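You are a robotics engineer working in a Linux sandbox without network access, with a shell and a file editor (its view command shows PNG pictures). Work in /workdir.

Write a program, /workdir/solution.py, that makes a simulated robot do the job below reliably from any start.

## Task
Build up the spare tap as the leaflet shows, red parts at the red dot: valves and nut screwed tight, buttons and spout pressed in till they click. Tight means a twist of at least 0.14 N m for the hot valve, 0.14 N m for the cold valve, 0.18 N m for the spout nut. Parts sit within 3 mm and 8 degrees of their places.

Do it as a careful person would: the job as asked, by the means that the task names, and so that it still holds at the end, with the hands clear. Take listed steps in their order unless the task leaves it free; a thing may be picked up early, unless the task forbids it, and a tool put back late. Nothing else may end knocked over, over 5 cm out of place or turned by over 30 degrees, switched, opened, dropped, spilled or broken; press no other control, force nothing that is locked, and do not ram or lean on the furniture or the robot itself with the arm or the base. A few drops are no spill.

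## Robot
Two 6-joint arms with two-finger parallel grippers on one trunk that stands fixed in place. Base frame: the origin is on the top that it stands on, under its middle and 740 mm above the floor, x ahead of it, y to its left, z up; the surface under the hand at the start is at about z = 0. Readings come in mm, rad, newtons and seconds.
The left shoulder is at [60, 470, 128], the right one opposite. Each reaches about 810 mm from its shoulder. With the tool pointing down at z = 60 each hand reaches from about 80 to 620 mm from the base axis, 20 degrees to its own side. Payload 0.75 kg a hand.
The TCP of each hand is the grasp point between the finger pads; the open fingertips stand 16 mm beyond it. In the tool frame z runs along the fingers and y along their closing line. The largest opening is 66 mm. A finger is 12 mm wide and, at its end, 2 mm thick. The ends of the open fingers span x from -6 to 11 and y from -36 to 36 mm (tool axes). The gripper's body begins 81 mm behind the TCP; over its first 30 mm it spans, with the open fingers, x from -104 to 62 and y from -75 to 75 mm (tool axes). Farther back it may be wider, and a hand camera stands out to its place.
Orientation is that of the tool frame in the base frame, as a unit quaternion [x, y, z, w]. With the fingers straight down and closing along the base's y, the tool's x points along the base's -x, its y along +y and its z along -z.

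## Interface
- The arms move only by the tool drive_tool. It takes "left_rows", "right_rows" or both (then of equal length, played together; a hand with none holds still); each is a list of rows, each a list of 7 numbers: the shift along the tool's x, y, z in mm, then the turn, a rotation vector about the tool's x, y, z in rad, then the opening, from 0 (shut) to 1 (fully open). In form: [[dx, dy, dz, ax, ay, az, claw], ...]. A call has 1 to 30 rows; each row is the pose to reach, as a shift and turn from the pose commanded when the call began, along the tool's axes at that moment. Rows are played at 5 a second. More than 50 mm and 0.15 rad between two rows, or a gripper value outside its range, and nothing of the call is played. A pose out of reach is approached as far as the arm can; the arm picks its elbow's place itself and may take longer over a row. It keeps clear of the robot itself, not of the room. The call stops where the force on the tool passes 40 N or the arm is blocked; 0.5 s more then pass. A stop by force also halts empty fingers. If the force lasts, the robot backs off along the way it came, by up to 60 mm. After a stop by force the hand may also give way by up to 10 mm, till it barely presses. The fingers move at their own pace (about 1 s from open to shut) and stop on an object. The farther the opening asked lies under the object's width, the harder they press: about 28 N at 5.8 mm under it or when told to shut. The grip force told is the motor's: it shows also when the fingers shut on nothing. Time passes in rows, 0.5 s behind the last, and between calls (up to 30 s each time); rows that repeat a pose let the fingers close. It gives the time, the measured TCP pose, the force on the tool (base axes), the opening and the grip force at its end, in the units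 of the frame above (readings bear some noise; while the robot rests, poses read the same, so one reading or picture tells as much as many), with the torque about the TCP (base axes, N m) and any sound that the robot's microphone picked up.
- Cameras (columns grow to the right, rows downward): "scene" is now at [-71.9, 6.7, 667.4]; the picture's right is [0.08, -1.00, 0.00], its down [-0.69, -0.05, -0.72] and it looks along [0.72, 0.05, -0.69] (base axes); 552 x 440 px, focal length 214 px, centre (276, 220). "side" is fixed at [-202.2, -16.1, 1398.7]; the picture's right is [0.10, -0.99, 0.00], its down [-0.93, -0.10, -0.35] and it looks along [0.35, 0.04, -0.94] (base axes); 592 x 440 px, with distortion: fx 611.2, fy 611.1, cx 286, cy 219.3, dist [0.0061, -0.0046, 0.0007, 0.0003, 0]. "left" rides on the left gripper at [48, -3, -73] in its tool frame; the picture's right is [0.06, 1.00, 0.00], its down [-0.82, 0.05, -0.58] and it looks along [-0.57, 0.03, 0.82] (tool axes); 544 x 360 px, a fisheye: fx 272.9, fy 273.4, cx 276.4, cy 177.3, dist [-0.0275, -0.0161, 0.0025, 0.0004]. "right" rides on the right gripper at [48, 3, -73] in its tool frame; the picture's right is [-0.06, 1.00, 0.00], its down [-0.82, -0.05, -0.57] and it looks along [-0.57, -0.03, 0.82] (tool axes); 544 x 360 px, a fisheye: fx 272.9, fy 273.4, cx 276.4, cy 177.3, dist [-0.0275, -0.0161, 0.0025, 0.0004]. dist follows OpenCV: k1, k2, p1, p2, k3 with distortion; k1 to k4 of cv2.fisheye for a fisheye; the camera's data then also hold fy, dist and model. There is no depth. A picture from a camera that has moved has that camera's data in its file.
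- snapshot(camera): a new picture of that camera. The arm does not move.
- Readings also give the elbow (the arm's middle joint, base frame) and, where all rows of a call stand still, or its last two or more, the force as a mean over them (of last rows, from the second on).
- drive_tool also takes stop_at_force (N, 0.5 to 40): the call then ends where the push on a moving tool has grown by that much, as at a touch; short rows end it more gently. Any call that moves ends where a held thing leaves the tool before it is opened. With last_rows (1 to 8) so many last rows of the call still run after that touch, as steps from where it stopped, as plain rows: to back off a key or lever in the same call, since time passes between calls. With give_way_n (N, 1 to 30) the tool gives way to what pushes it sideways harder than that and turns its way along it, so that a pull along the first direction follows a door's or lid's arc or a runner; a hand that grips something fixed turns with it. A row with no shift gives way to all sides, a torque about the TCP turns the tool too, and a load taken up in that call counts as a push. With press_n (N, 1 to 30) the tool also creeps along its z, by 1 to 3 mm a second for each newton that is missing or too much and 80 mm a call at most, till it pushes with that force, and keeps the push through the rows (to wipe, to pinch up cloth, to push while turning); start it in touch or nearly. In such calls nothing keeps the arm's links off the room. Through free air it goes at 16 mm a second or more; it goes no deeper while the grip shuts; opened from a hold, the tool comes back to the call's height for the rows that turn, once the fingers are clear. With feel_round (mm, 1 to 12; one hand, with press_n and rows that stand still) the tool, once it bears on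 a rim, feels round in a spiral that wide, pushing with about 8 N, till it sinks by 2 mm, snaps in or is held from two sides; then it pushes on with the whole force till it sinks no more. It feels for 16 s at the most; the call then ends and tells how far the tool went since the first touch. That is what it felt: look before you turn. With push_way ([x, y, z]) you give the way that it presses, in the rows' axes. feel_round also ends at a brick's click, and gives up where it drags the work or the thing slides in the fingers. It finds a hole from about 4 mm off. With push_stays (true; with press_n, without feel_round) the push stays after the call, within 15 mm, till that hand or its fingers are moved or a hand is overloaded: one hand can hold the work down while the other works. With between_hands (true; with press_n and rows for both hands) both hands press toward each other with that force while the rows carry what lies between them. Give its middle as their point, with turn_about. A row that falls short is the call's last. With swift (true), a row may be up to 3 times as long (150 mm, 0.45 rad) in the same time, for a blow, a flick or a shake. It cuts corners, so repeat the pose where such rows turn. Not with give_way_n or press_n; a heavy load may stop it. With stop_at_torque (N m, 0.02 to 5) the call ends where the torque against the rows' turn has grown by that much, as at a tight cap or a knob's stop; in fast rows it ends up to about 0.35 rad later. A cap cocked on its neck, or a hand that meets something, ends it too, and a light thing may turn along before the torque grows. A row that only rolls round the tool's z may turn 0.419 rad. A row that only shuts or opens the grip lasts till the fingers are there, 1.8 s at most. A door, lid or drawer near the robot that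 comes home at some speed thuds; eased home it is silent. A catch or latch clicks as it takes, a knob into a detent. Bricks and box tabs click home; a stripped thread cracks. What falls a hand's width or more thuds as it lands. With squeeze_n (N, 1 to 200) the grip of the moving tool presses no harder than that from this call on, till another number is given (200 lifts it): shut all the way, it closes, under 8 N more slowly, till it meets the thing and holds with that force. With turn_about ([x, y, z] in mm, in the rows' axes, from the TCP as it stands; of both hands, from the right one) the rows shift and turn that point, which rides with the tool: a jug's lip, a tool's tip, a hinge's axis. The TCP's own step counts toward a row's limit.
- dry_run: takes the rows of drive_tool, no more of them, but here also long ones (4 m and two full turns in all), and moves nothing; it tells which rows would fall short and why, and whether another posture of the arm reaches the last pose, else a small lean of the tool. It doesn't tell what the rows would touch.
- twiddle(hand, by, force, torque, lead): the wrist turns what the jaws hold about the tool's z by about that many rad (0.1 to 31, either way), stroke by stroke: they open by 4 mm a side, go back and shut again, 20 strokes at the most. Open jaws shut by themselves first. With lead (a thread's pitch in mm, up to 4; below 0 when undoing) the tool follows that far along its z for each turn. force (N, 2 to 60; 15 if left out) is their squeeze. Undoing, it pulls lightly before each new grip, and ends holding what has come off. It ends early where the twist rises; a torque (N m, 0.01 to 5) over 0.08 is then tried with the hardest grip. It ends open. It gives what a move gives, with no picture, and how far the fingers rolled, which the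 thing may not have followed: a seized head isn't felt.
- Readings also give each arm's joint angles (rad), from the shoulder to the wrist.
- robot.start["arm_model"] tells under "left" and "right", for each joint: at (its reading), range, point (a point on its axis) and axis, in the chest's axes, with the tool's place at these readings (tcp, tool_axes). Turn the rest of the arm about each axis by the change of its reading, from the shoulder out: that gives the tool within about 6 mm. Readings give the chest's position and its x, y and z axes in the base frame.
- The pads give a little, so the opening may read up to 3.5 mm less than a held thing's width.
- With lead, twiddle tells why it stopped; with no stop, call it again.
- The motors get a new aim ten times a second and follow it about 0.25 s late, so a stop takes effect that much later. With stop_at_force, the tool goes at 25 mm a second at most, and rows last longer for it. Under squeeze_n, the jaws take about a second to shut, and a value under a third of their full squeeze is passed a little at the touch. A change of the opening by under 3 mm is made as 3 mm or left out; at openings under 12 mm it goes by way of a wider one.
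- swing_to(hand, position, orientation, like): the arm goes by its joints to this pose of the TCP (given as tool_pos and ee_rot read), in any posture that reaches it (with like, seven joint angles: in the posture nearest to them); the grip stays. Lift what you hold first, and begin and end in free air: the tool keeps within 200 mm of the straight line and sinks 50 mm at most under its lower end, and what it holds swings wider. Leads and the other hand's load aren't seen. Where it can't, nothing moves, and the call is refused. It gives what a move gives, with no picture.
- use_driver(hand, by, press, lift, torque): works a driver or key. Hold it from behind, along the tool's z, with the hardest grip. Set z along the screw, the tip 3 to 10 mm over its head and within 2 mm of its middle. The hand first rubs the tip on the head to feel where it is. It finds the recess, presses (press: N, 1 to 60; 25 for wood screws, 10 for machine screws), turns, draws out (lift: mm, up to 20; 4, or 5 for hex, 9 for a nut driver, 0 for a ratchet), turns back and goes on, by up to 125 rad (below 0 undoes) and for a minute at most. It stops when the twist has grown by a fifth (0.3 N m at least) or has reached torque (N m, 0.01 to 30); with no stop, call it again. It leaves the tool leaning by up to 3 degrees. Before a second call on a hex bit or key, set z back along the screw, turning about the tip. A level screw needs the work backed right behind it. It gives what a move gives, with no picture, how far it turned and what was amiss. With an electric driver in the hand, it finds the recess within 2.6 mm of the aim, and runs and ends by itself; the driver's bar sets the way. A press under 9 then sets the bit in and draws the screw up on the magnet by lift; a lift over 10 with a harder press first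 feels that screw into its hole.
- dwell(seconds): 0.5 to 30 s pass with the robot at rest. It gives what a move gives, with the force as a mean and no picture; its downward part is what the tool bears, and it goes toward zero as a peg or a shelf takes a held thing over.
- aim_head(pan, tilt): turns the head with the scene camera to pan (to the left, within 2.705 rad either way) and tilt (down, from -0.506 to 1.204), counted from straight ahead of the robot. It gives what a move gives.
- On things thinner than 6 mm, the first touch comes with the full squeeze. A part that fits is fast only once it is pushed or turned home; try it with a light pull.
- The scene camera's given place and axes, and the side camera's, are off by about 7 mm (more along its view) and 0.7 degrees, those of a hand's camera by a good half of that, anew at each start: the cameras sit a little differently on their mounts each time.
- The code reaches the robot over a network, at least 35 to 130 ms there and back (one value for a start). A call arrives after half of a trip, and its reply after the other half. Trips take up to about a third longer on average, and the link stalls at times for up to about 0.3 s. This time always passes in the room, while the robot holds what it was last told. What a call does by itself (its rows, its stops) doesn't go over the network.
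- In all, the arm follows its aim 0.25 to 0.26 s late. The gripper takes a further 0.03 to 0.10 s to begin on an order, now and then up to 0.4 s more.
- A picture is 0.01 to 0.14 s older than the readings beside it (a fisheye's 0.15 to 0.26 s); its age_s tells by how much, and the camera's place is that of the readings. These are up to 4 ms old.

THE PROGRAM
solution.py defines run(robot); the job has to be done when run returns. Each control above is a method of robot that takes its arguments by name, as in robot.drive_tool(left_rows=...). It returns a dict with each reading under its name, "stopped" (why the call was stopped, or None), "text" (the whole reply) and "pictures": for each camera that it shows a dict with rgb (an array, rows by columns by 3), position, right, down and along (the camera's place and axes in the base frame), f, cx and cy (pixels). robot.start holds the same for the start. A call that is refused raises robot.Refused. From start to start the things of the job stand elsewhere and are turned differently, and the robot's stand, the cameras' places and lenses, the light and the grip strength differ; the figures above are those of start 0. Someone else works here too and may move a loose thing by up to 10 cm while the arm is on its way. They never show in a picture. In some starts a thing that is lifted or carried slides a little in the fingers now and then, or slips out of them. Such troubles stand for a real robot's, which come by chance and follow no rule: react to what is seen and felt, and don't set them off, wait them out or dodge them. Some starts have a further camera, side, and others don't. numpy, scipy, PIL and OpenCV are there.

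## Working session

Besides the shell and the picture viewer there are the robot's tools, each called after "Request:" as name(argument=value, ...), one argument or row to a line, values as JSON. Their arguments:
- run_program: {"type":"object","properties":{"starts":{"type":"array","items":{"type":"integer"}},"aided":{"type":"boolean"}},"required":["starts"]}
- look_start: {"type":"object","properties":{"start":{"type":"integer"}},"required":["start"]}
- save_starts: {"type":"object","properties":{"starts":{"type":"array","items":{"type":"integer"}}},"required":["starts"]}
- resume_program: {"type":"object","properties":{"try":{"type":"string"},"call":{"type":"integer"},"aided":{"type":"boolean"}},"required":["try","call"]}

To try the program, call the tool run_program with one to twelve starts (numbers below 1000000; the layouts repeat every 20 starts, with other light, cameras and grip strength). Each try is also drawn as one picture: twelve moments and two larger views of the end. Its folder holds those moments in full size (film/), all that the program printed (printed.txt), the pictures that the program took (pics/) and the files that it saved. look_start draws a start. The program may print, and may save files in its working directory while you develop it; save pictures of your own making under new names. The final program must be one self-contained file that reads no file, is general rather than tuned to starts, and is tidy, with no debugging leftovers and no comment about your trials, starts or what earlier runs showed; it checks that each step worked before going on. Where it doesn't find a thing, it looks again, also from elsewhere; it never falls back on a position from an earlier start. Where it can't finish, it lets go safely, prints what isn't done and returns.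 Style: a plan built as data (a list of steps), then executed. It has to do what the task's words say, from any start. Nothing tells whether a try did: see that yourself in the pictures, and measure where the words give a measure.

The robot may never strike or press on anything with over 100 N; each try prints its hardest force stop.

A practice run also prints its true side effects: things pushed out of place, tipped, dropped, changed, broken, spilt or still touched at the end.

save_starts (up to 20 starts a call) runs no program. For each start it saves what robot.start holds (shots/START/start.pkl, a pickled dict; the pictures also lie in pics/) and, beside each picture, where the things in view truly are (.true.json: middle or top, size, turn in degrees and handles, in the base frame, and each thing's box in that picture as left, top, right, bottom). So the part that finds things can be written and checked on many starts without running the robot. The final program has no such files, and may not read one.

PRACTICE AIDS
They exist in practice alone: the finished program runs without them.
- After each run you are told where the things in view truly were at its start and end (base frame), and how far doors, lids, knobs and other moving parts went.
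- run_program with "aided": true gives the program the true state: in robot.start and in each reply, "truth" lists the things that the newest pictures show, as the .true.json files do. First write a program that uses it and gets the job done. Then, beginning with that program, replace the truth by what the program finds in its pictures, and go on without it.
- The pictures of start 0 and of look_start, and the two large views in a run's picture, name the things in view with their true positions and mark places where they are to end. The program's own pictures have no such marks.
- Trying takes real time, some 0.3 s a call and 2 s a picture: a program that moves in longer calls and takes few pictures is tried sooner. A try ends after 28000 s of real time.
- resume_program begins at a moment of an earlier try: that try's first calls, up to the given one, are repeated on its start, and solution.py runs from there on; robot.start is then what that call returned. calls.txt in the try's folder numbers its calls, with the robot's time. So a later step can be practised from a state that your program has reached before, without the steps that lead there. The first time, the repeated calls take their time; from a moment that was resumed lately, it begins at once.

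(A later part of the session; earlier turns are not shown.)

```bash
cd /workdir && cat src/d_arm.py
```

```text
# ---------------------------------------------------------------------------
# The arms
# ---------------------------------------------------------------------------

DOWN = np.diag([-1.0, 1.0, -1.0])
FULL_OPENING = 66.0
JOINTS = [0, 1, 3, 4, 5, 6]
LEAST_ELBOW = 0.45  # rad; a straighter arm is hard to steer
SAG = 1e-6 * np.array([0, 39, 28, 45, 64, 0])  # rad that a joint sags for each mm of the tool's lever
FRICTION_LAG = 0.0027  # rad that a sliding joint without a load trails its aim
STIFFNESS = np.array([100, 250, 220, 40, 40, 8.5])  # N m / rad


class Setback(Exception):
    """A step didn't go as it should."""


class Lost(Setback):
    """A part isn't where it was thought to be."""


class Linkage:
    """An arm's kinematics in the base frame."""

    def __init__(self, model, chest):
        self.rest = np.array(model["at"])[JOINTS]
        self.limits = np.array(model["range"])[JOINTS]
        self.axes = unit(np.array(model["axis"])[JOINTS])
        self.points = np.array(model["point"])[JOINTS] + chest
        tool_axes = Rotation.from_matrix(np.array(model["tool_axes"]).T).as_matrix()
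        self.tool = pose(np.array(model["tcp"]) + chest, tool_axes)
        self.waist_way, self.roll_way = np.sign(self.axes[0] @ Z), np.sign(self.axes[5] @ tool_axes[:, 2])

    def forward(self, joints):
        """The tool's pose, and its step for each joint's turn."""
        link, axes, points = np.eye(4), [], []
        for axis, point, angle in zip(self.axes, self.points, joints - self.rest):
            axes.append(link[:3, :3] @ axis)
            points.append(apply(link, point))
            link = link @ nudge(np.r_[0, 0, 0, axis * angle], point)
        tool = link @ self.tool
        return tool, np.hstack([np.cross(axes, tool[:3, 3] - np.array(points)), axes]).T

    def solve(self, goal, joints):
        """The joint angles near the given ones that put the tool at a pose; None if there are none."""
        for _ in range(30):
            tool, rates = self.forward(joints)
            miss = step_to(tool, goal)
            if abs(miss[:3]).max() < 0.01 and abs(miss[3:]).max() < 1e-4:
                return joints
            change = np.linalg.lstsq(rates, miss, rcond=None)[0]
            joints = joints + change / max(1, abs(change).max() / 0.3)
        return None

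    def allows(self, joints, margin=0.05):
        return joints is not None and ((joints > self.limits[:, 0] + margin) & (joints < self.limits[:, 1] - margin)).all()


class Calibration:
    """A Kalman filter for where the hands truly are in the board's frame.

    Its state is a correction to the base's pose and, for each arm, the offsets of its joints,
    the sag of three of them, and a remainder that holds only near the present posture.
    """

    REMAINDER = spread([1.0, 1.0, 0.6], 0.12)

    def __init__(self, base, doubt):
        self.base, self.arms = base, []
        self.state = np.zeros(36)
        self.doubt = np.zeros((36, 36))
        self.doubt[:6, :6] = doubt
        for first in (6, 21):
            self.doubt[first:first + 9, first:first + 9] = np.diag(np.radians([1.3] * 6 + [0.4] * 3) ** 2)
            self.doubt[first + 9:first + 15, first + 9:first + 15] = self.REMAINDER

    def stand(self, state=None):
        """The base's pose in the board's frame."""
        return nudge((self.state if state is None else state)[:6], np.zeros(3)) @ self.base

    def bend(self, arm, joints, state):
        own = state[arm.slots]
        load = arm.linkage.forward(joints)[1][2] / 400
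        return own[:6] + np.r_[0, own[6] * load[1], own[7] * load[2], 0, own[8] * load[4], 0]

    def tool(self, arm, joints, state=None):
        state = self.state if state is None else state
        bent = arm.linkage.forward(joints + self.bend(arm, joints, state))[0]
        return self.stand(state) @ stepped(bent, state[arm.slots][9:])

    def joints_for(self, arm, goal, joints):
        goal = stepped(inverse(self.stand()) @ goal, -self.state[arm.slots][9:])
        bent = arm.linkage.solve(goal, joints + self.bend(arm, joints, self.state))
        return None if bent is None else bent - self.bend(arm, bent, self.state)

    def camera_rates(self, arm):
        """The camera's step for a change in each part of the state."""
        eye = self.tool(arm, arm.joints) @ arm.mount
        rates = np.zeros((6, len(self.state)))
        for slot in [*range(6), *arm.slots]:
            state = self.state + 1e-4 * (np.arange(len(self.state)) == slot)
            rates[:, slot] = step_to(eye, self.tool(arm, arm.joints, state) @ arm.mount) / 1e-4
        return rates

    def travel(self, arm, distance):
        keep, slots = np.exp(-distance / 200), arm.slots[9:]
        self.state[slots] *= keep
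        self.doubt[slots] *= keep
        self.doubt[:, slots] *= keep
        self.doubt[np.ix_(slots, slots)] += (1 - keep ** 2) * self.REMAINDER + spread(0.1, 0.04)

    def learn(self, rates, step, remaining):
        """Takes in a picture, which moved the camera by step and left it with the covariance remaining."""
        before = rates @ self.doubt @ rates.T
        gain = self.doubt @ rates.T @ np.linalg.inv(before)
        self.state = self.state + gain @ step
        self.doubt = self.doubt - gain @ (before - remaining) @ gain.T


class Arm:
    """An arm's readings and moves. Its poses are the true ones, in the board's frame."""

    def __init__(self, robot, side, calibration):
        self.robot, self.side, self.calibration = robot, side, calibration
        self.leftward, first = (1, 6) if side == "left" else (-1, 21)
        self.slots = first + np.arange(15)
        calibration.arms.append(self)
        self.linkage = Linkage(robot.start["arm_model"][side], np.array(robot.start["chest position"]))
        self.joints = None
        self.read(robot.start)
        self.aim = self.joints
        self.droop = np.zeros(6)
        self.adrift = True
        self.sounds = []
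        self.opening = self.width
        self.mount = self.find_mount(Picture(robot.start["pictures"][side]))

    def find_mount(self, picture):
        """The camera's pose on the hand, from where it sees the open fingers."""
        told = picture.eye = inverse(self.linkage.forward(self.joints)[0]) @ picture.eye
        doubt, rows = spread(4.5, 0.3), finger_edges(self.width)
        tips = rows[rows[:, 0, 2] > -25]
        picture.eye = stepped(told, -search([(picture, tips)], told[:3, 3], spread(4.5, 0.01)))
        plain = 0.5 * picture.smooth @ COLOUR_AXES.T / np.float32(np.percentile(picture.smooth, 70))
        for widths in ((4, 2.5), (2.5, 1.5), (1, 0.8)):
            edges = Edges([(picture, rows[picture.inside(picture.pixels(rows[:, 0]))])], 10, plain)
            step, _ = settle(edges, -edges.rates(picture.eye[:3, 3]), np.linalg.inv(doubt), step_to(picture.eye, told), widths)
            picture.eye = stepped(picture.eye, step)
        return picture.eye

    def read(self, reply):
        told = pose(reply[f"{self.side}_tool_pos"], Rotation.from_quat(reply[f"{self.side}_ee_rot"]).as_matrix())
        rough = np.array(reply[f"{self.side}_joint angles"])[JOINTS]
        joints = self.linkage.solve(told, rough)
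        joints = rough if joints is None else joints
        if self.joints is not None:
            self.calibration.travel(self, abs(joints - self.joints) @ [400, 300, 300, 150, 150, 60])
        self.joints = joints
        self.width = reply[f"{self.side}_grip_width"]
        self.force = np.array(reply[f"{self.side}_ft_force"])
        self.torque = np.array(reply[f"{self.side}_ft_torque"])
        return reply

    def tool(self):
        return self.calibration.tool(self, self.joints)

    def posture(self, goal):
        """The joint angles for a pose, with the wrist bent as at the start; None if it is out of easy reach."""
        joints = self.linkage.rest.copy()
        shoulder = apply(self.calibration.stand(), self.linkage.points[1])
        ahead = self.calibration.tool(self, joints)[:3, 3] - shoulder
        joints[0] += self.linkage.waist_way * wrap(heading(goal[:3, 3] - shoulder) - heading(ahead))
        across = (inverse(self.calibration.tool(self, joints)) @ goal)[:3, 1]
        joints[5] += self.linkage.roll_way * (heading(across) - np.pi / 2)
        joints = self.calibration.joints_for(self, goal, joints)
        if joints is not None:
            joints[5] = wrap(joints[5])
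        return joints if self.linkage.allows(joints) and joints[2] > LEAST_ELBOW else None

    def path(self, goals, pace=35, joints=None):
        """Joint angles along straight lines through the goals, pace mm apart; None if the arm can't follow."""
        joints = self.joints if joints is None else joints
        start, found = self.calibration.tool(self, joints), []
        for goal in goals:
            step = step_to(start, goal)
            count = int(np.ceil(max(np.linalg.norm(step[:3]) / pace, np.linalg.norm(step[3:]) / 0.12, 1)))
            for share in np.arange(1, count + 1) / count:
                joints = self.calibration.joints_for(self, stepped(start, share * step), joints)
                if not self.linkage.allows(joints, 0.01):
                    return None
                found.append(joints)
            start = goal
        return found

    def sweep(self, start, end, shift=45, turn=0.14):
        """Joint angles that run evenly from one posture to another, in steps that fit into rows."""
        rates = self.linkage.forward((start + end) / 2)[1] @ (end - start)
        count = int(np.ceil(max(np.linalg.norm(rates[:3]) / shift, np.linalg.norm(rates[3:]) / turn, 1)))
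        return list(np.linspace(start, end, count + 1)[1:])

    def send(self, rows, aim, **options):
        rows = [[*map(float, row), min(self.opening / FULL_OPENING, 1.0)] for row in rows]
        reply = self.read(self.robot.drive_tool(**{f"{self.side}_rows": rows}, **options))
        self.aim = aim
        for arm in self.calibration.arms if reply["stopped"] else ():
            arm.aim, arm.adrift = arm.joints, True
        self.sounds += [reply["heard"]] if reply.get("heard") else []
        return reply

    def play(self, aims, **options):
        """Sends the joints' aims as rows."""
        aims = [aim for start, end in zip([self.aim, *aims], aims) for aim in self.sweep(start, end)]
        for first in range(0, len(aims), 30):
            back = inverse(self.linkage.forward(self.aim)[0])
            moves = [back @ self.linkage.forward(aim)[0] for aim in aims[first:first + 30]]
            rows = [np.r_[move[:3, 3], rotvec(move)] for move in moves]
            stopped = self.send(rows, aims[first:first + 30][-1], **options)["stopped"]
            if stopped:
                raise Setback(f"the {self.side} arm stopped: {stopped}")

    def anchor(self):
        """At the start and after a stop the robot's aim isn't known exactly; a swing on the spot sets it anew."""
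        self.adrift, self.droop = False, np.zeros(6)
        self.aim = self.aim_for(self.joints)
        tool = self.linkage.forward(self.aim)[0]
        self.read(self.robot.swing_to(
            hand=self.side, position=tool[:3, 3].tolist(), like=np.insert(self.aim, 2, 0).tolist(),
            orientation=Rotation.from_matrix(tool[:3, :3]).as_quat().tolist()))

    def aim_for(self, joints, way=0):
        """The aim that drags the joints to these angles against their friction, each in its way; 0 lets it rest."""
        sag = SAG * self.linkage.forward(joints)[1][2]
        return joints + self.droop + sag + way * (FRICTION_LAG + abs(sag) / 2)

    def follow(self, path, ease=(0.3, 0.1, 0, 0)):
        """Follows joint angles in free air, and learns from what is missing at the end."""
        if self.adrift:
            self.anchor()
        aims, reached = [], self.joints
        for joints in path:
            change = (joints - reached) * (abs(joints - reached) > 0.0007)
            reached = reached + change
            aims.append(self.aim_for(reached, np.sign(change)))
        self.play(aims[:-1] + [aims[-1] - share * change for share in ease])
        if np.linalg.norm(self.force) < 7:
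            self.droop = 0.9 * self.droop + 0.25 * (change != 0) * np.clip(reached - self.joints, -0.01, 0.01)

    def move(self, *goals, pace=35):
        path = self.path(goals, pace)
        if path is None:
            raise Setback(f"the {self.side} arm can't reach that far")
        self.follow(path)

    def miss(self, goal, point):
        """The step that a point of the tool's frame still has to make for the tool to be at the goal."""
        return step_to(self.tool() @ pose(point), goal @ pose(point))

    def rates(self, point):
        """The step that a point of the tool's frame makes for each joint's turn."""
        tool, rates = self.linkage.forward(self.joints)
        rates[:3] += np.cross(rates[3:].T, tool[:3, :3] @ point).T
        return turning(self.calibration.stand()) @ rates

    def peck(self, step, point, rise=14):
        """Lifts the tool and sets it down again with its aim moved by a step. The joints trail alike each time."""
        ways = np.linalg.inv(self.rates(point))
        base = self.aim + ways @ step
        self.play([base + ways[:, 2] * rise * share for share in (0.6, 1, 1, 0.65, 0.35, 0.15, 0, 0)])

    def bear(self, force, point):
        """Moves the aim toward where a point of the tool's frame bears just this force, given in the base's axes."""
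        tool, rates = self.linkage.forward(self.joints)
        lever = tool[:3, :3] @ point / 1000
        missing = np.r_[(force - self.force) / 1000, np.cross(lever, force) - self.torque]
        self.play([self.aim - 0.6 * missing @ rates / STIFFNESS] * 2)

    def roll(self, angle, sink=0.0, rate=0.4, **options):
        """Turns the tool about its z axis and sinks along it. Tells whether something stopped it."""
        count = int(np.ceil(abs(angle) / rate + 1e-6))
        rows = [np.array([0, 0, sink, 0, 0, angle]) * min(row / count, 1) for row in range(1, count + 2)]
        aim = self.linkage.forward(self.aim)[0] @ pose(sink * Z, rot(angle * Z))
        aim = self.linkage.solve(aim, self.aim + self.linkage.roll_way * angle * np.eye(6)[5])
        return self.send(rows, aim, **options)["stopped"]

    def nod(self, miss, point):
        """Makes up a miss by way of a tilt about the point: joints that slide stop better than joints that stick start."""
        rates = self.rates(point)
        tilt = np.r_[0, 0, 0, 0.04 * (rates[3:, 3] + rates[3:, 4])]
        tilted, goal = (self.joints + np.linalg.solve(rates, step) for step in (miss - tilt, miss))
        self.follow([tilted, goal], ease=(1, 0.6, 0.3, 0.1, 0, 0))

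    def trim(self, goal, point, within, leeway):
        """Brings a point of the tool's frame as near to its goal as asked, sideways and in height; later, half as near."""
        for slack in np.linspace(1, 2, 12):
            miss = self.miss(goal, point)
            if np.hypot(*miss[:2]) < slack * within and abs(miss[2]) < slack * leeway and np.linalg.norm(miss[3:]) < 0.025:
                return
            self.nod(miss, point)
        raise Setback(f"something is in the {self.side} hand's way")

    def jaws(self, opening, **options):
        """Takes the strain off the joints, so that a jolt doesn't move them, and then works the fingers."""
        self.play([self.aim_for(self.joints)])
        self.opening = float(np.clip(opening, 0, FULL_OPENING))
        self.send(np.zeros((3, 6)), self.aim, **options)

    def release(self, opening):
        """Takes the strain off the joints and opens the fingers."""
        self.opening = min(opening, FULL_OPENING)
        self.play([self.aim_for(self.joints)] * 3)

    def rolled(self):
        """The wrist's turn about the tool's z from the middle of its range."""
        return self.linkage.roll_way * self.joints[5]

    def twist(self):
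        """The torque with which the wrist turns on, in N m."""
        return -self.torque @ self.linkage.forward(self.joints)[0][:3, 2]
```

```bash
cd /workdir && cat src/e_bench.py src/f_room.py
```

```text
# ---------------------------------------------------------------------------
# The bench: where the things are, kept up to date from the hands' pictures
# ---------------------------------------------------------------------------

# How far a thing may move between two pictures.
STANDING = spread([0.25, 0.25, 0.05], [0.05, 0.05, 0.1])
FIXTURES = {"board": 0 * STANDING, "body": spread([0.15, 0.15, 0], [0, 0, 0.03])}
IN_HAND = spread([0.03, 0.1, 0.4], [0.4, 0.4, 0.3])
PADS = np.array([2.4, 0, 12])
SWELLING = 0.02
FAIR_MATCH = 0.12
FAINT_MATCH = 0.07


class Thing:
    """A thing's place and doubt are in the board's frame or, while an arm holds it, in that tool's frame."""

    def __init__(self, kind, place=None, doubt=None, colour=None):
        self.kind, self.colour, self.solids = kind, colour, SHAPES[kind]
        self.skin = np.concatenate([apply(solid.frame, solid.skin()) for solid in self.solids])
        self.place, self.doubt = place, doubt
        self.holder = self.stand = None
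        self.match = 0.0

    def where(self):
        return self.place if self.holder is None else self.holder.tool() @ self.place

    def hand_to(self, holder):
        place, self.holder = self.where(), holder
        self.place = place if holder is None else inverse(holder.tool()) @ place
        self.doubt = self.loosened(spread([0.35, 0.3, 0.6], [1, 2, 1]), 0)

    def loosened(self, play, kept=1):
        """Its doubt with some play added: about its foot where it stands, and about the pads where it is held."""
        return kept * self.doubt + (about_point(play, PADS - self.place[:3, 3]) if self.holder else play)


class Sighting:
    """A fit of a hand's camera, and of all things in its view, to one picture."""

    def __init__(self, things, arm, picture, camera_doubt):
        self.arm, self.picture = arm, picture
        picture.fingers = [(finger_shape(arm.width), inverse(arm.mount))]
        self.expected = picture.eye = arm.tool() @ arm.mount
        self.places = {thing: thing.place for thing in things}
        self.doubts = {thing: thing.loosened(IN_HAND if thing.holder else FIXTURES.get(thing.kind, STANDING))
                       for thing in things}
        self.matches, self.samples, self.match, self.camera_doubt = {}, {}, 0.0, camera_doubt
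        firm = [thing for thing in things if not thing.holder and np.trace(thing.doubt[:3, :3]) < 5]
        self.search_camera(firm)
        self.search_things([thing for thing in things if thing not in firm])
        self.refine(things, camera_doubt)

    def frame(self, thing):
        if thing.holder is self.arm:
            return self.picture.eye @ inverse(self.arm.mount)
        return thing.holder.tool() if thing.holder else np.eye(4)

    def where(self, thing):
        return self.frame(thing) @ self.places[thing]

    def scenery(self, but=None):
        return [(thing.solids, self.where(thing)) for thing in self.places if thing is not but]

    def outlines(self, things):
        found = {thing: visible_edges(self.picture, thing.solids, self.where(thing), self.scenery(thing)) for thing in things}
        return {thing: rows for thing, rows in found.items() if len(rows) >= 8}

    def search_camera(self, things):
        rows = np.concatenate([np.zeros((0, 3, 3)), *self.outlines(things).values()])
        if len(rows) >= 30:
            eye = self.expected[:3, 3]
            self.picture.eye = inverse(nudge(search([(self.picture, rows)], eye, self.camera_doubt), eye)) @ self.expected

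    def search_things(self, things):
        for thing, rows in self.outlines(things).items():
            axes = turning(self.frame(thing))
            step = search([(self.picture, rows)], self.where(thing)[:3, 3], axes @ self.doubts[thing] @ axes.T)
            self.places[thing] = stepped(self.places[thing], axes.T @ step)

    def refine(self, things, camera_doubt):
        """Fits the poses, and for each part also how much bigger it looks than its shape."""
        picture = self.picture
        for widths in ((3, 2, 1.3), (1.3, 0.9)):
            outlines = self.outlines(things)
            if not outlines:
                return
            edges, eye = Edges([(picture, np.concatenate(list(outlines.values())))], 7), picture.eye[:3, 3]
            owner = np.repeat(np.arange(len(outlines)), [len(rows) for rows in outlines.values()])
            standing = np.array([thing.holder is not self.arm for thing in outlines])[owner]
            rates = [-edges.rates(eye) * standing[:, None]]
            doubts, back = [camera_doubt], [step_to(picture.eye, self.expected)]
            for i, thing in enumerate(outlines):
                own = edges.rates(self.where(thing)[:3, 3]) * (owner == i)[:, None]
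                rates += [own @ turning(self.frame(thing)), own[:, :3] @ (edges.points[owner == i] - eye).mean(0)[:, None]]
                doubts += [self.doubts[thing], 1e-10 if thing.kind in FIXTURES else SWELLING ** 2]
                back += [step_to(self.places[thing], thing.place), [0]]
            rates = np.hstack(rates)
            step, known = settle(edges, rates, np.linalg.inv(block_diag(*doubts)), np.concatenate(back), widths)
            picture.eye = stepped(picture.eye, step[:6])
            for thing, own in zip(outlines, step[6:].reshape(-1, 7)):
                self.places[thing] = stepped(self.places[thing], own[:6])
        matches, remaining = edges.match(rates @ step), np.linalg.inv(known)
        self.camera_doubt = remaining[:6, :6]
        self.match = matches[standing].sum() / (standing.sum() + 10)
        for i, thing in enumerate(outlines):
            self.doubts[thing] = remaining[7 * i + 6:7 * i + 12, 7 * i + 6:7 * i + 12]
            self.matches[thing], self.samples[thing] = matches[owner == i].mean(), (owner == i).sum()


def find_board(robot):
    """The board's rough pose in the base frame, from the head's camera."""
    shot = robot.start["pictures"]["scene"]
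    for pan, tilt in ((0, 0.95), (0.3, 0.85), (-0.3, 0.85), (0, 0.7), (0, 0.8)):
        finds = [locate([Picture(shot)], SHAPES["board"][:1], pose([320, y, 24]), spread([60, 70, 5], [0.5, 0.5, 8]))
                 for y in (0, -60, 60)]
        place, match, _ = max(finds, key=lambda find: find.match)
        if match > 0.24:
            return place
        robot.aim_head(pan=pan, tilt=tilt)
        shot = robot.snapshot(camera="scene")["pictures"]["scene"]
    raise Setback("the board isn't in sight")


class Bench:
    def __init__(self, robot):
        self.robot = robot
        self.calibration = Calibration(inverse(find_board(robot)), spread([8, 8, 6], [0.6, 0.6, 1]))
        self.arms = {side: Arm(robot, side, self.calibration) for side in ("left", "right")}
        self.board = Thing("board", np.eye(4), spread(0.01, 0.001))
        self.body = Thing("body", pose([10, 0, 0]), spread([0.5, 0.5, 0.01], [0.005, 0.005, 0.3]))
        self.things = [self.board, self.body]

    def snapshot(self, arm):
        picture = Picture(self.robot.snapshot(camera=arm.side)["pictures"][arm.side])
        picture.eye = arm.tool() @ arm.mount
        return picture

    def look(self, arm, picture=None):
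        """Takes a picture and learns from it where the hand is, and the things that match it."""
        picture = picture or self.snapshot(arm)
        rates = self.calibration.camera_rates(arm)
        for slide in (0, 4, 12):
            doubt = self.calibration.doubt + block_diag(spread([slide, slide, 0], [0, 0, slide / 5]), np.zeros((30, 30)))
            sighting = Sighting(self.things, arm, picture, rates @ doubt @ rates.T)
            if sighting.match > FAIR_MATCH + 0.03 * (slide > 0):
                self.calibration.doubt = doubt
                self.calibration.learn(rates, step_to(sighting.expected, picture.eye), sighting.camera_doubt)
                break
        else:
            sighting = Sighting(self.things, arm, picture, rates @ self.calibration.doubt @ rates.T)
        for thing in self.things:
            thing.match = sighting.matches.get(thing, 0.0) * (thing.holder is arm or sighting.match > FAIR_MATCH)
            if thing.match > FAINT_MATCH:
                thing.place, thing.doubt = sighting.places[thing], sighting.doubts[thing]
        return sighting


# ---------------------------------------------------------------------------
# Room to move in
# ---------------------------------------------------------------------------

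TIP = 15.8  # the fingertips' place along the tool's z
PALM = [box(-24, 24, -77, 77, -101, -77), box(-122, 15, -27, 27, -140, -88),
        box(15, 63, -12, 12, -93, -68), box(-42, 42, -42, 42, -225, -133)]
FINGER = Block([(x, y, TIP) for x in (-3, 9.5) for y in (0, 2.5)]
               + [(x, y, z) for x in (-30, 30) for y in (4, 33) for z in (-42, -77)])
ROOMY = 15.0  # mm of gap that leave nothing to wish for
CROSSING = 85.0  # mm over the board at which fingertips and loads cross it


class Room:
    """What a hand and its load have to keep clear of: the things, the board, and the leaflet's place behind it."""

    def __init__(self, things, arm, but=None):
        clouds = [apply(thing.place, thing.skin) for thing in things if not thing.holder and thing is not but]
        self.points, self.firsts = np.concatenate(clouds), np.cumsum([0] + [len(cloud) for cloud in clouds[:-1]])
        self.tree = cKDTree(self.points)
        self.arm = arm
        self.ends = np.concatenate([[TIP * Z]] + [apply(thing.place, thing.skin) for thing in things if thing.holder is arm])

    def gaps(self, tool, opening):
        points = apply(inverse(tool), self.points)
        beside = np.c_[points[:, 0], abs(points[:, 1]) - opening / 2, points[:, 2]]
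        gaps = np.array([block.gaps(points) for block in PALM] + [FINGER.gaps(beside)])
        x, _, z = apply(tool, np.concatenate([block.corners for block in PALM])).T
        load = self.tree.query(apply(tool, self.ends), distance_upper_bound=ROOMY)[0].min()
        return np.r_[z.min(), (160 + 0.3 * z - x).min(), np.minimum.reduceat(gaps, self.firsts, axis=1).ravel(), load]

    def crowding(self, tool, opening):
        """A cost for little room. The fingers and the load are watched, and need less of it."""
        gaps = self.gaps(tool, opening)
        gaps[-1 - len(self.firsts):] += ROOMY - 4
        return (np.maximum(ROOMY - gaps, 0) ** 2).sum()

    def awkwardness(self, tools, opening):
        """A cost for working at these poses: little room, a leaning hand, a stretched arm or a twisted wrist."""
        postures = [self.arm.posture(tool) for tool in tools]
        if any(joints is None for joints in postures):
            return np.inf
        return (max(self.crowding(tool, opening) for tool in tools) + 100 * angle_between(tools[0][:3, 2], -Z)
                + max(4 * joints[5] ** 2 + 40 * max(1.4 - joints[2], 0) ** 2 for joints in postures))

    def lowest(self, tool):
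        return apply(tool, self.ends)[:, 2].min()

    def above(self, tool, height):
        """The pose straight above where the lowest point has this height, or as near to that as the arm reaches."""
        rise = max(height - self.lowest(tool), 0)
        while rise > 0 and self.arm.posture(raised(tool, rise)) is None:
            rise -= 8
        return raised(tool, max(rise, 0))

    def route(self, goal, opening):
        """Joint angles that lead up, across and down to the goal, as low as there is room."""
        arm, start, routes = self.arm, self.arm.tool(), []
        least = min(self.gaps(start, opening).min(), self.gaps(goal, opening).min(), ROOMY) - 2
        for height in np.arange(CROSSING, 300, 25):
            rising, top = arm.path([self.above(start, height)], pace=25), arm.posture(self.above(goal, height))
            sinking = None if top is None else arm.path([goal], pace=25, joints=top)
            if rising and sinking:
                path = rising + arm.sweep(rising[-1], top, 35, 0.13) + sinking
                routes.append((min(self.gaps(arm.calibration.tool(arm, joints), opening).min() for joints in path), path))
                if routes[-1][0] > least:
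                    break
        gap, path = max(routes, key=lambda route: route[0], default=(-np.inf, None))
        if gap < min(least, 4):
            raise Setback(f"the {arm.side} hand finds no free way")
        return path
```

```bash
cd /workdir && cat src/h_skills.py
```

```text
# ---------------------------------------------------------------------------
# Handling the parts
# ---------------------------------------------------------------------------

# How a part is held: the fingertips' height over its foot, the width that the jaws read, their
# squeeze, and the place of its axis along the tool's x.
Hold = namedtuple("Hold", "tip width squeeze offset", defaults=(200, 2.4))
HOLDS = {
    "jumper": Hold(26, 6.5), "washer": Hold(-0.5, 28), "valve": Hold(29, 19.5, offset=1.2), "seal": Hold(-0.3, 24.5, 5),
    "nut": Hold(5, 35, 14, 1.2), "shroud": Hold(18, 37), "head": Hold(4, 23.3, offset=3.2), "button": Hold(2.5, 16.6),
    "spout": Hold(100, 15.5)}

# How a part goes in, as heights of its foot over the body's: what it has to clear, the stages
# on its way down, and where it ends.
Fit = namedtuple("Fit", "top stages seat")
FITS = {
    "jumper": Fit(58, (51.5, 43, 36), 36), "washer": Fit(71, (58.1,), 56), "valve": Fit(71, (66.5, 55), 48.3),
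    "seal": Fit(64, (64,), 62.3), "nut": Fit(66, (58.5,), 53), "shroud": Fit(117.5, (79, 72, 58), 58),
    "head": Fit(117.5, (113, 106.5, 92), 92), "button": Fit(117.5, (112.5,), 111),
    "spout": Fit(71.5, (66.5, 57, 47, 39.5), 34.8)}
RINGS = {"washer": 1.3, "seal": 0.7}  # mm that a seated ring may be off its port's middle

# A thread's pitch, the hold for the last twist, that twist in N m, and the most that it grows by in a rad.
Thread = namedtuple("Thread", "pitch hold twist stiffness")
THREADS = {"valve": Thread(1.75, Hold(15.5, 24, offset=1.2), 0.23, 2),
           "nut": Thread(1.5, Hold(5, 35, offset=1.2), 0.3, 7)}

# A grip: the tool's pose in the part's frame, and from where in that frame the hand comes.
Grip = namedtuple("Grip", "tool approach hold")
OFFSETS = np.array([(x, y, 0) for x in np.linspace(-3, 3, 25) for y in np.linspace(-3, 3, 25)])


def nearness(spot, reach):
    return np.exp(-0.5 * ((OFFSETS[:, :2] - spot) ** 2).sum(1) / reach ** 2)


def grip_from_above(kind, yaw, hold=None, lean=0.0):
    hold = hold or HOLDS[kind]
    top = max(apply(solid.frame, solid.skin())[:, 2].max() for solid in SHAPES[kind])
    tool = pose((hold.tip + 6) * Z, rot(yaw * Z) @ rot(lean * Y) @ DOWN) @ pose([-hold.offset, 0, 6 - TIP])
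    return Grip(tool, Z * max(top - hold.tip + 14, 30), hold)


def carrying_grips(kind):
    if kind == "spout":
        tool = pose(HOLDS[kind].tip * Z, rot(np.pi * Z) @ rot(-np.radians(20) * Y) @ DOWN) @ pose([-2, 0, -5])
        return [Grip(tool, 45 * X, HOLDS[kind])]
    leans = (0, 0.3) if kind in ("jumper", "shroud", "button") else (0,)
    return [grip_from_above(kind, yaw, lean=lean) for lean in leans for yaw in (YAWS[3::6] if kind == "head" else YAWS)]


def side_grip(arm, bend, lean):
    """A grip on the spout from the arm's side, with the fingers closing in its plane, at an angle along its bend.
    On the stem the camera is under the fingers, on the bend it is over them."""
    outward, downward = np.array([np.cos(bend), 0, np.sin(bend)]), np.array([np.sin(bend), 0, -np.cos(bend)])
    middle = SPOUT_BEND * (outward - X) + Z * (SPOUT_STEM if bend else HOLDS["spout"].tip + 5)
    pointing = np.cos(lean) * downward - np.sin(lean) * arm.leftward * Y
    closing = outward * arm.leftward * (-1 if bend else 1)
    tool = pose(middle, np.c_[np.cross(closing, pointing), closing, pointing]) @ pose([-2, 0, -5])
    return Grip(tool, 45 * arm.leftward * Y, HOLDS["spout"])


class Fitter:
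    def __init__(self, robot):
        self.bench = Bench(robot)
        self.arm = None
        self.chance = np.random.default_rng(1)

    # -- getting about

    def room(self, arm=None, but=None):
        return Room(self.bench.things, arm or self.arm, but)

    def travel(self, goal):
        held = any(thing.holder is self.arm for thing in self.bench.things)
        self.arm.follow(self.room().route(goal, self.arm.width if held else self.arm.opening))

    def park(self):
        side = self.arm.leftward
        self.travel(self.bench.calibration.stand() @ pose([200, 340 * side, 240], rot(-0.7 * side * Z) @ DOWN))

    def use(self, arm):
        if self.arm not in (None, arm):
            self.park()
        self.arm = arm

    def watch(self, part, least=FAIR_MATCH):
        """Looks, and makes sure that the part is where it is thought to be."""
        self.bench.look(self.arm)
        if part.match < least:
            raise Lost(f"the {part.kind} isn't where it was")

    def watch_load(self, part):
        """Looks at the held part, which may have slid or swung in the fingers."""
        sighting = self.bench.look(self.arm)
        frame, axis = sighting.frame(part), np.r_[part.place[:3, 2], 0, 0, 0]
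        doubt = part.loosened(spread([0.5, 0.1, 0.5], [8 if part.kind in RINGS else 1, 8, 2]) + 9 * np.outer(axis, axis))
        place, match, _ = locate([sighting.picture], part.solids, frame @ part.place,
                                 turning(frame) @ doubt @ turning(frame).T, sighting.scenery(part))
        if match > part.match + 0.05:
            part.place, part.doubt, part.match = inverse(frame) @ place, part.doubt + doubt / 25, match
        if part.match < FAINT_MATCH:
            raise Lost(f"the {part.kind} doesn't show in the fingers")

    def spot(self, port, height=0.0, yaw=0.0):
        return self.bench.body.place @ pose([0, port, height], rot(yaw * Z))

    # -- finding

    def overview(self, spot):
        """Looks down on a spot of the board from high up, with the hand that gets there more easily."""
        choices = []
        for arm in self.bench.arms.values():
            room = self.room(arm)
            for yaw in (0, -0.4 * arm.leftward):
                tool = pose([*spot, 0], rot(yaw * Z)) @ pose([-25, 0, OVERVIEW], DOWN)
                cost = room.awkwardness([tool], FULL_OPENING) + 30 * abs(yaw) - arm.leftward * spot[1] / 2
                choices.append((cost + 20 * (arm is not self.arm), arm, tool))
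        cost, arm, tool = min(choices, key=lambda choice: choice[0])
        if cost == np.inf:
            return []
        self.use(arm)
        arm.opening = FULL_OPENING
        self.travel(tool)
        sighting = self.bench.look(arm)
        return [sighting.picture] if sighting.match > FAIR_MATCH else []

    def seek(self, parts, rounds):
        """Takes one round of overviews after another, till all of these parts are found."""
        things, views = self.bench.things, []
        for spots in rounds:
            views += [view for spot in spots for view in self.overview(spot)]
            for kind in FINDING_ORDER:
                missing = [part for part in parts if part.kind == kind and part not in things]
                if missing and views:
                    pick_out(views, missing, things)
            if all(part in things for part in parts):
                return views
        raise Setback("no sight of the " + ", ".join(sorted({part.kind for part in parts if part not in things})))

    def survey(self, parts):
        """Finds all parts, and the port with the red dot."""
        for arm in self.bench.arms.values():
            self.bench.look(arm, Picture(self.bench.robot.start["pictures"][arm.side]))
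        views = self.seek(parts, ROUNDS)
        left, right = (redness(views, "dot", self.spot(side * DOT_Y), self.bench.things) for side in (1, -1))
        return np.sign(left - right) * PORT_Y

    def find_again(self, part):
        if part in self.bench.things:
            self.bench.things.remove(part)
        x, y = np.clip(part.place[:2, 3], [-60, -260], [60, 260])
        self.seek([part], [[(x, y)], [(-x, y)] if abs(x) > 30 else [(-70, y), (70, y)], *ROUNDS])

    # -- taking and letting go

    def best_spot(self, arm, part, port, in_hand):
        """The part's yaw at which the hand has most room to put it in, and the cost of that."""
        fit, room = FITS[part.kind], self.room(arm, but=part)
        yaws = {"head": YAWS[::6], "spout": YAWS[15:22]}.get(part.kind, YAWS)
        costs = [room.awkwardness([self.spot(port, height, yaw) @ inverse(in_hand) for height in (fit.top + 10, fit.stages[-1])],
                                  HOLDS[part.kind].width + 9) + 20 * abs(wrap(yaw)) * (part.kind == "spout") for yaw in yaws]
        return yaws[np.argmin(costs)], min(costs)

    def best_grip(self, arm, part, grips):
        room = self.room(arm, but=part)
        costs = [room.awkwardness([part.place @ pose(share * grip.approach) @ grip.tool for share in (0, 0.5, 1, 1.5)],
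                                  grip.hold.width + 20) for grip in grips]
        return grips[np.argmin(costs)], min(costs)

    def close_on(self, part, grip, within=1.0):
        """Brings the open fingers from near by to their grip, and shuts them."""
        arm, hold = self.arm, grip.hold
        pads = np.array([hold.offset, 0, TIP - 4])
        if np.linalg.norm(arm.miss(part.place @ grip.tool, pads)[:3]) > 5:
            arm.move(part.place @ pose(8 * unit(grip.approach)) @ grip.tool, part.place @ grip.tool, pace=8)
            self.watch(part, FAINT_MATCH)
        arm.trim(part.place @ grip.tool, pads, within, leeway=1.0)
        arm.jaws(0, squeeze_n=hold.squeeze)
        if abs(arm.width - hold.width) > 3:
            raise Setback(f"the fingers closed to {arm.width:.0f} mm, not on the {part.kind}")

    def take(self, part, grip):
        self.arm.opening = grip.hold.width + 20
        self.travel(part.place @ pose(grip.approach) @ grip.tool)
        part.doubt = part.loosened(rough_doubt(part.kind) / 1.5)
        self.watch(part)
        self.close_on(part, grip)

    def lift(self, part):
        """Looks where the closing fingers have put the part, and raises it, slowly at first."""
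        part.doubt = part.loosened(spread([1, 1, 0.1], [0.5, 0.5, 3]))
        self.bench.look(self.arm)
        part.hand_to(self.arm)
        part.place[:3, 3] -= Y * apply(part.place, HOLDS[part.kind].tip * Z)[1]
        heights = (2, 4, 6, 9, 14, 50 if part.kind == "spout" else 30)
        self.arm.move(*[raised(self.arm.tool(), height) for height in heights], pace=10)
        self.watch_load(part)

    def fetch(self, part, port):
        """Picks the part up with the arm that has the easier work."""
        choices = []
        for arm in self.bench.arms.values():
            grip, cost = self.best_grip(arm, part, carrying_grips(part.kind))
            if cost < np.inf:
                choices.append((cost + self.best_spot(arm, part, port, inverse(grip.tool))[1], arm, grip))
        cost, arm, grip = min(choices, key=lambda choice: choice[0], default=(np.inf, None, None))
        if cost == np.inf:
            raise Setback(f"no hand reaches the {part.kind}")
        self.use(arm)
        self.take(part, grip)
        self.lift(part)

    def let_go(self, part, away):
        """Opens the fingers a little and draws them away by this step."""
        if part.holder:
            part.hand_to(None)
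        self.arm.release(self.arm.width + 9)
        self.arm.move(pose(away) @ self.arm.tool(), pace=12)

    def back_off(self, part):
        """After a setback: keeps what is still held, lets go of anything else, and raises the hand."""
        arm = self.arm
        arm.jaws(arm.opening)
        if part.holder and abs(arm.width - HOLDS[part.kind].width) > 3:
            part.hand_to(None)
        arm.release(0 if part.holder else arm.width + 9)
        room = self.room()
        arm.move(room.above(arm.tool(), max(CROSSING, room.lowest(arm.tool()) + 25)), pace=12)

    # -- putting in

    def misfit(self, part, port, height):
        """How far the part's foot is beside and above a height in a port, in mm, and its tilt in degrees."""
        place = inverse(self.spot(port, height)) @ part.where()
        return np.hypot(*place[:2, 3]), place[2, 3], np.degrees(angle_between(place[:3, 2], Z))

    def bring(self, part, port):
        """Fetches the part and holds it over its port. Tells the yaw that it is to go in with."""
        if not part.holder:
            self.fetch(part, port)
        fit = FITS[part.kind]
        yaw, _ = self.best_spot(self.arm, part, port, part.place)
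        self.travel(self.spot(port, fit.top + 14, yaw) @ inverse(part.place))
        self.watch_load(part)
        over = min(fit.stages[0] + 11, fit.top + 7)
        self.arm.move(*[self.spot(port, height, yaw) @ inverse(part.place) for height in (fit.top + 7, over)], pace=10)
        self.watch_load(part)
        return yaw

    def put_in(self, part, port):
        """Brings the part down into its port, stage by stage; it is still held at the end. Where it catches,
        it is lifted and set down where the way in is then most likely to be."""
        yaw, stages = self.bring(part, port), FITS[part.kind].stages
        arm, chances, offset = self.arm, nearness(0, 0.8), np.zeros(3)
        for height in stages:
            for attempt in range(14):
                foot, before, offset = part.place[:3, 3], offset, OFFSETS[chances.argmax()]
                step = arm.miss(self.spot(port, height - 1) @ pose(before, rot(yaw * Z)) @ inverse(part.place), foot)
                step[3:] *= height == stages[0]
                if attempt:
                    step = step * [0.6, 0.6, 0, 0.3, 0.3, 0.3] + np.r_[np.clip(arm.force[2] / 4 - 1.5, -1.5, 1.5) * Z, 0, 0, 0]
                rise = 14 if height == stages[0] else 11 if attempt else -step[2]
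                arm.peck(step + np.r_[offset - before, 0, 0, 0], foot, rise)
                if attempt % 3 == 1 or height == stages[-1]:
                    self.watch_load(part)
                reached = (inverse(self.spot(port, height)) @ part.where())[:3, 3]
                if reached[2] < 1.8:
                    chances = chances * nearness(reached[:2], 1.0)
                    break
                chances = chances * (1 - 0.6 * nearness(reached[:2], 0.6))
            else:
                raise Setback(f"the {part.kind} doesn't go in")

    def check(self, part, port, height):
        """Looks whether the part sits in its port."""
        part.place = self.spot(port, height, self.yaw_of(part))
        part.doubt = spread([1, 1, 1.5], [1.5, 1.5, 12])
        self.watch(part, FAINT_MATCH)
        beside, above, tilt = self.misfit(part, port, height)
        if beside > 2.2 or above > 2.2 or tilt > 5:
            raise Setback(f"the {part.kind} sits {beside:.1f} mm beside and {above:.1f} mm above its place")
        if part.kind == "head" and abs(wrap(self.yaw_of(part), np.pi / 2)) > np.radians(5):
            raise Setback("the head sits askew")

    def lay_in(self, part, port):
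        self.put_in(part, port)
        self.let_go(part, grip_from_above(part.kind, 0).approach)
        self.check(part, port, FITS[part.kind].stages[-1])

    # -- rings

    def drop_ring(self, part, port):
        """Lets the ring go with the fingertips just over the port's rim."""
        yaw, rim = self.bring(part, port), FITS[part.kind].stages[0]
        for within in (1.5, 0.4):
            goal = self.spot(port, 0, yaw) @ inverse(part.place)
            self.arm.trim(raised(goal, rim + 1.7 - self.room().lowest(goal)), part.place[:3, 3], within, leeway=within + 0.4)
            self.watch_load(part)
        self.let_go(part, 30 * Z)

    def view_ring(self, part, port):
        """Looks from two sides at a ring that lies on its port."""
        part.place = self.spot(port, FITS[part.kind].seat)
        part.doubt = spread([2, 2, 0.5], [2, 2, 1])
        self.bench.look(self.arm)
        yaw = heading((inverse(part.place) @ self.arm.tool())[:3, 0])
        grip, _ = self.best_grip(self.arm, part, [grip_from_above(part.kind, yaw + turn) for turn in (-1.7, -1.3, 1.3, 1.7)])
        self.travel(part.place @ pose(grip.approach) @ grip.tool)
        self.watch(part, FAINT_MATCH)

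    def centre_ring(self, part, port):
        """Pushes a ring that lies on the rim to the port's middle, with fingers that close on that middle."""
        arm, hold, middle = self.arm, HOLDS[part.kind], self.spot(port, FITS[part.kind].stages[0] + 1)
        aside = (inverse(middle) @ part.place)[:2, 3]
        yaw, part.place = heading(aside) + np.pi / 2, middle
        grip, _ = self.best_grip(arm, part, [grip_from_above(part.kind, yaw + turn) for turn in (0, np.pi)])
        arm.opening = hold.width + 10 + 2 * np.linalg.norm(aside)
        self.travel(middle @ pose(8 * Z) @ grip.tool)
        self.bench.look(arm)
        arm.trim(middle @ grip.tool, np.array([hold.offset, 0, TIP]), 0.5, leeway=0.6)
        arm.jaws(2 * part.skin[:, 0].max())
        self.let_go(part, 30 * Z)

    def lay_ring(self, part, port):
        if part.holder or self.misfit(part, port, 0)[0] > 9:
            self.drop_ring(part, port)
        for slack in (1, 1.1, 1.25, 1.4, 1.6):
            self.view_ring(part, port)
            if self.misfit(part, port, 0)[0] < slack * RINGS[part.kind]:
                return
            self.centre_ring(part, port)
        raise Setback(f"the {part.kind} doesn't sink into its seat")

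    # -- screwing

    def free_rolls(self, part, opening):
        """How far the open hand can roll back and on from where it is, in rad."""
        room, tool, reach = self.room(but=part), self.arm.tool(), []
        least = min(room.gaps(tool, opening).min(), 6) - 3
        for way in (-1, 1):
            angles = np.arange(0, 2.85 - way * self.arm.rolled(), 0.1)
            tight = [room.gaps(tool @ pose(axes=rot(way * angle * Z)), opening).min() < least for angle in angles]
            reach.append(way * 0.1 * max(np.argmax(tight + [True]) - 1, 0))
        return reach

    def regrip(self, part, port, hold, most):
        """Lets go of a screwed part, rolls back and takes it again. Tells the twist that the wrist's friction shows."""
        arm = self.arm
        arm.release(max(hold.width, arm.width) + 12)
        arm.roll(max(self.free_rolls(part, arm.width)[0], -most))
        friction = abs(arm.twist())
        part.place = self.spot(port, (inverse(self.spot(port)) @ part.place)[2, 3], heading(part.place[:3, 0]))
        part.doubt = spread([0.3, 0.3, 1.0], [0.3, 0.3, 20])
        self.watch(part, FAINT_MATCH)
        yaw = heading((inverse(part.place) @ arm.tool())[:3, 1]) - np.pi / 2
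        self.close_on(part, grip_from_above(part.kind, yaw, hold), 0.8)
        return friction

    def tighten(self, part, port):
        """Twists on in small steps. Tells whether the part withstood the whole twist three times running."""
        thread, arm, withstood = THREADS[part.kind], self.arm, 0
        goal = thread.twist + self.regrip(part, port, thread.hold, most=1.5)
        end = arm.rolled() + min(self.free_rolls(part, arm.width)[1], 1.5)
        for _ in range(60):
            arm.roll(max(goal + 0.08 - max(arm.twist(), 0), 0.01) / thread.stiffness)
            withstood = withstood + 1 if arm.twist() >= goal else 0
            if withstood == 3 or arm.rolled() > end:
                break
        return withstood == 3

    def screw_in(self, part, port):
        thread, fit = THREADS[part.kind], FITS[part.kind]
        beside, above, _ = self.misfit(part, port, fit.stages[-1])
        if part.holder or beside > 2.5 or above > 2.5:
            self.put_in(part, port)
            part.hand_to(None)
        else:
            self.take(part, self.best_grip(self.arm, part, carrying_grips(part.kind))[0])
        arm, friction = self.arm, 0.05
        for _ in range(16):
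            start, angle = arm.rolled(), self.free_rolls(part, arm.width)[1]
            stopped = arm.roll(angle, angle * thread.pitch / (2 * np.pi), rate=0.25, stop_at_torque=0.12)
            turned = arm.rolled() - start
            part.place = part.place @ pose(-Z * turned * thread.pitch / (2 * np.pi), rot(-turned * Z))
            if (stopped or arm.twist() > friction + 0.11) and self.tighten(part, port):
                break
            friction = self.regrip(part, port, HOLDS[part.kind], most=6)
        else:
            raise Setback(f"the {part.kind} doesn't come tight")
        self.let_go(part, grip_from_above(part.kind, 0, thread.hold).approach)
        self.check(part, port, fit.seat)

    # -- pressing

    def press(self, point):
        """Presses down harder and harder with a point of the tool's frame. Tells whether something clicked."""
        arm = self.arm
        heard, start = len(arm.sounds), apply(arm.tool(), point)
        for force in np.arange(4, 36, 1.5):
            arm.bear(force * Z, point)
            if len(arm.sounds) > heard or np.linalg.norm(apply(arm.tool(), point) - start) > 9:
                break
        for share in (0.5, 0.1, 0):
            arm.bear(share * force * Z, point)
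        return len(arm.sounds) > heard

    def press_button(self, part, port):
        fit = FITS[part.kind]
        beside, above, _ = self.misfit(part, port, fit.stages[-1])
        if part.holder or beside > 2.5 or above > 2.5:
            self.lay_in(part, port)
        arm, tips = self.arm, np.array([3.2, 0, TIP])
        top = part.place @ pose(part.skin[:, 2].max() * Z)
        goal = pose(top[:3, 3], rot(Z * heading(-arm.tool()[:3, 0])) @ DOWN) @ pose(-tips)
        arm.jaws(0, squeeze_n=200)
        arm.move(raised(goal, 8), pace=8)
        for height in (6, 3, -2):
            arm.peck(arm.miss(raised(goal, height), tips), tips)
        clicked = self.press(tips)
        arm.move(raised(arm.tool(), 25), pace=12)
        arm.jaws(40)
        if not clicked:
            raise Setback("the button doesn't click")
        self.check(part, port, fit.seat)

    # -- the spout

    def yaw_of(self, part):
        return heading((inverse(self.bench.body.place) @ part.place)[:3, 0])

    def view_spout(self, part, port):
        """Looks at the spout from the front. While it is loose, it leans toward its outlet."""
        self.arm.opening = FULL_OPENING
        self.travel(self.spot(port) @ pose([-160, 0, 190], rot(-0.44 * Y) @ DOWN))
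        part.place = self.spot(port, FITS["spout"].seat + 1, self.yaw_of(part)) @ nudge(np.r_[0, 0, 0, -0.04 * Y], 20 * Z)
        part.doubt = turning(part.place) @ spread([0.5, 0.3, 1.5], [0.7, 1.5, 8]) @ turning(part.place).T
        self.watch(part)

    def swivel(self, part, port):
        """Turns the loose spout to the front."""
        grip = side_grip(self.arm, 0, np.radians(40))
        self.take(part, grip)
        turns = [self.spot(port, 0, -angle) @ inverse(self.spot(port)) for angle in np.linspace(0, self.yaw_of(part), 12)[1:]]
        self.arm.move(*[turn @ self.arm.tool() for turn in turns])
        part.place = turns[-1] @ part.place
        self.let_go(part, part.place[:3, :3] @ grip.approach)

    def fit_spout(self, part, port):
        fit = FITS[part.kind]
        beside, above, _ = self.misfit(part, port, fit.stages[-1])
        if part.holder or beside > 3.5 or above > 3.5:
            self.put_in(part, port)
            self.let_go(part, part.where()[:3, :3] @ carrying_grips("spout")[0].approach)
        for _ in range(5):
            self.view_spout(part, port)
            if abs(self.yaw_of(part)) < np.radians(2):
                break
            self.swivel(part, port)
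        else:
            raise Setback("the spout doesn't turn to the front")
        grip = side_grip(self.arm, np.radians(40), np.radians(75))
        self.take(part, grip)
        upright = self.spot(port, (inverse(self.spot(port)) @ part.place)[2, 3])
        self.arm.move(upright @ inverse(part.place) @ self.arm.tool(), pace=3)
        part.place = upright
        clicked = self.press(apply(inverse(grip.tool), grip.tool[2, 3] * Z))
        self.let_go(part, part.place[:3, :3] @ grip.approach)
        if not clicked:
            raise Setback("the spout doesn't click")
        self.view_spout(part, port)
```

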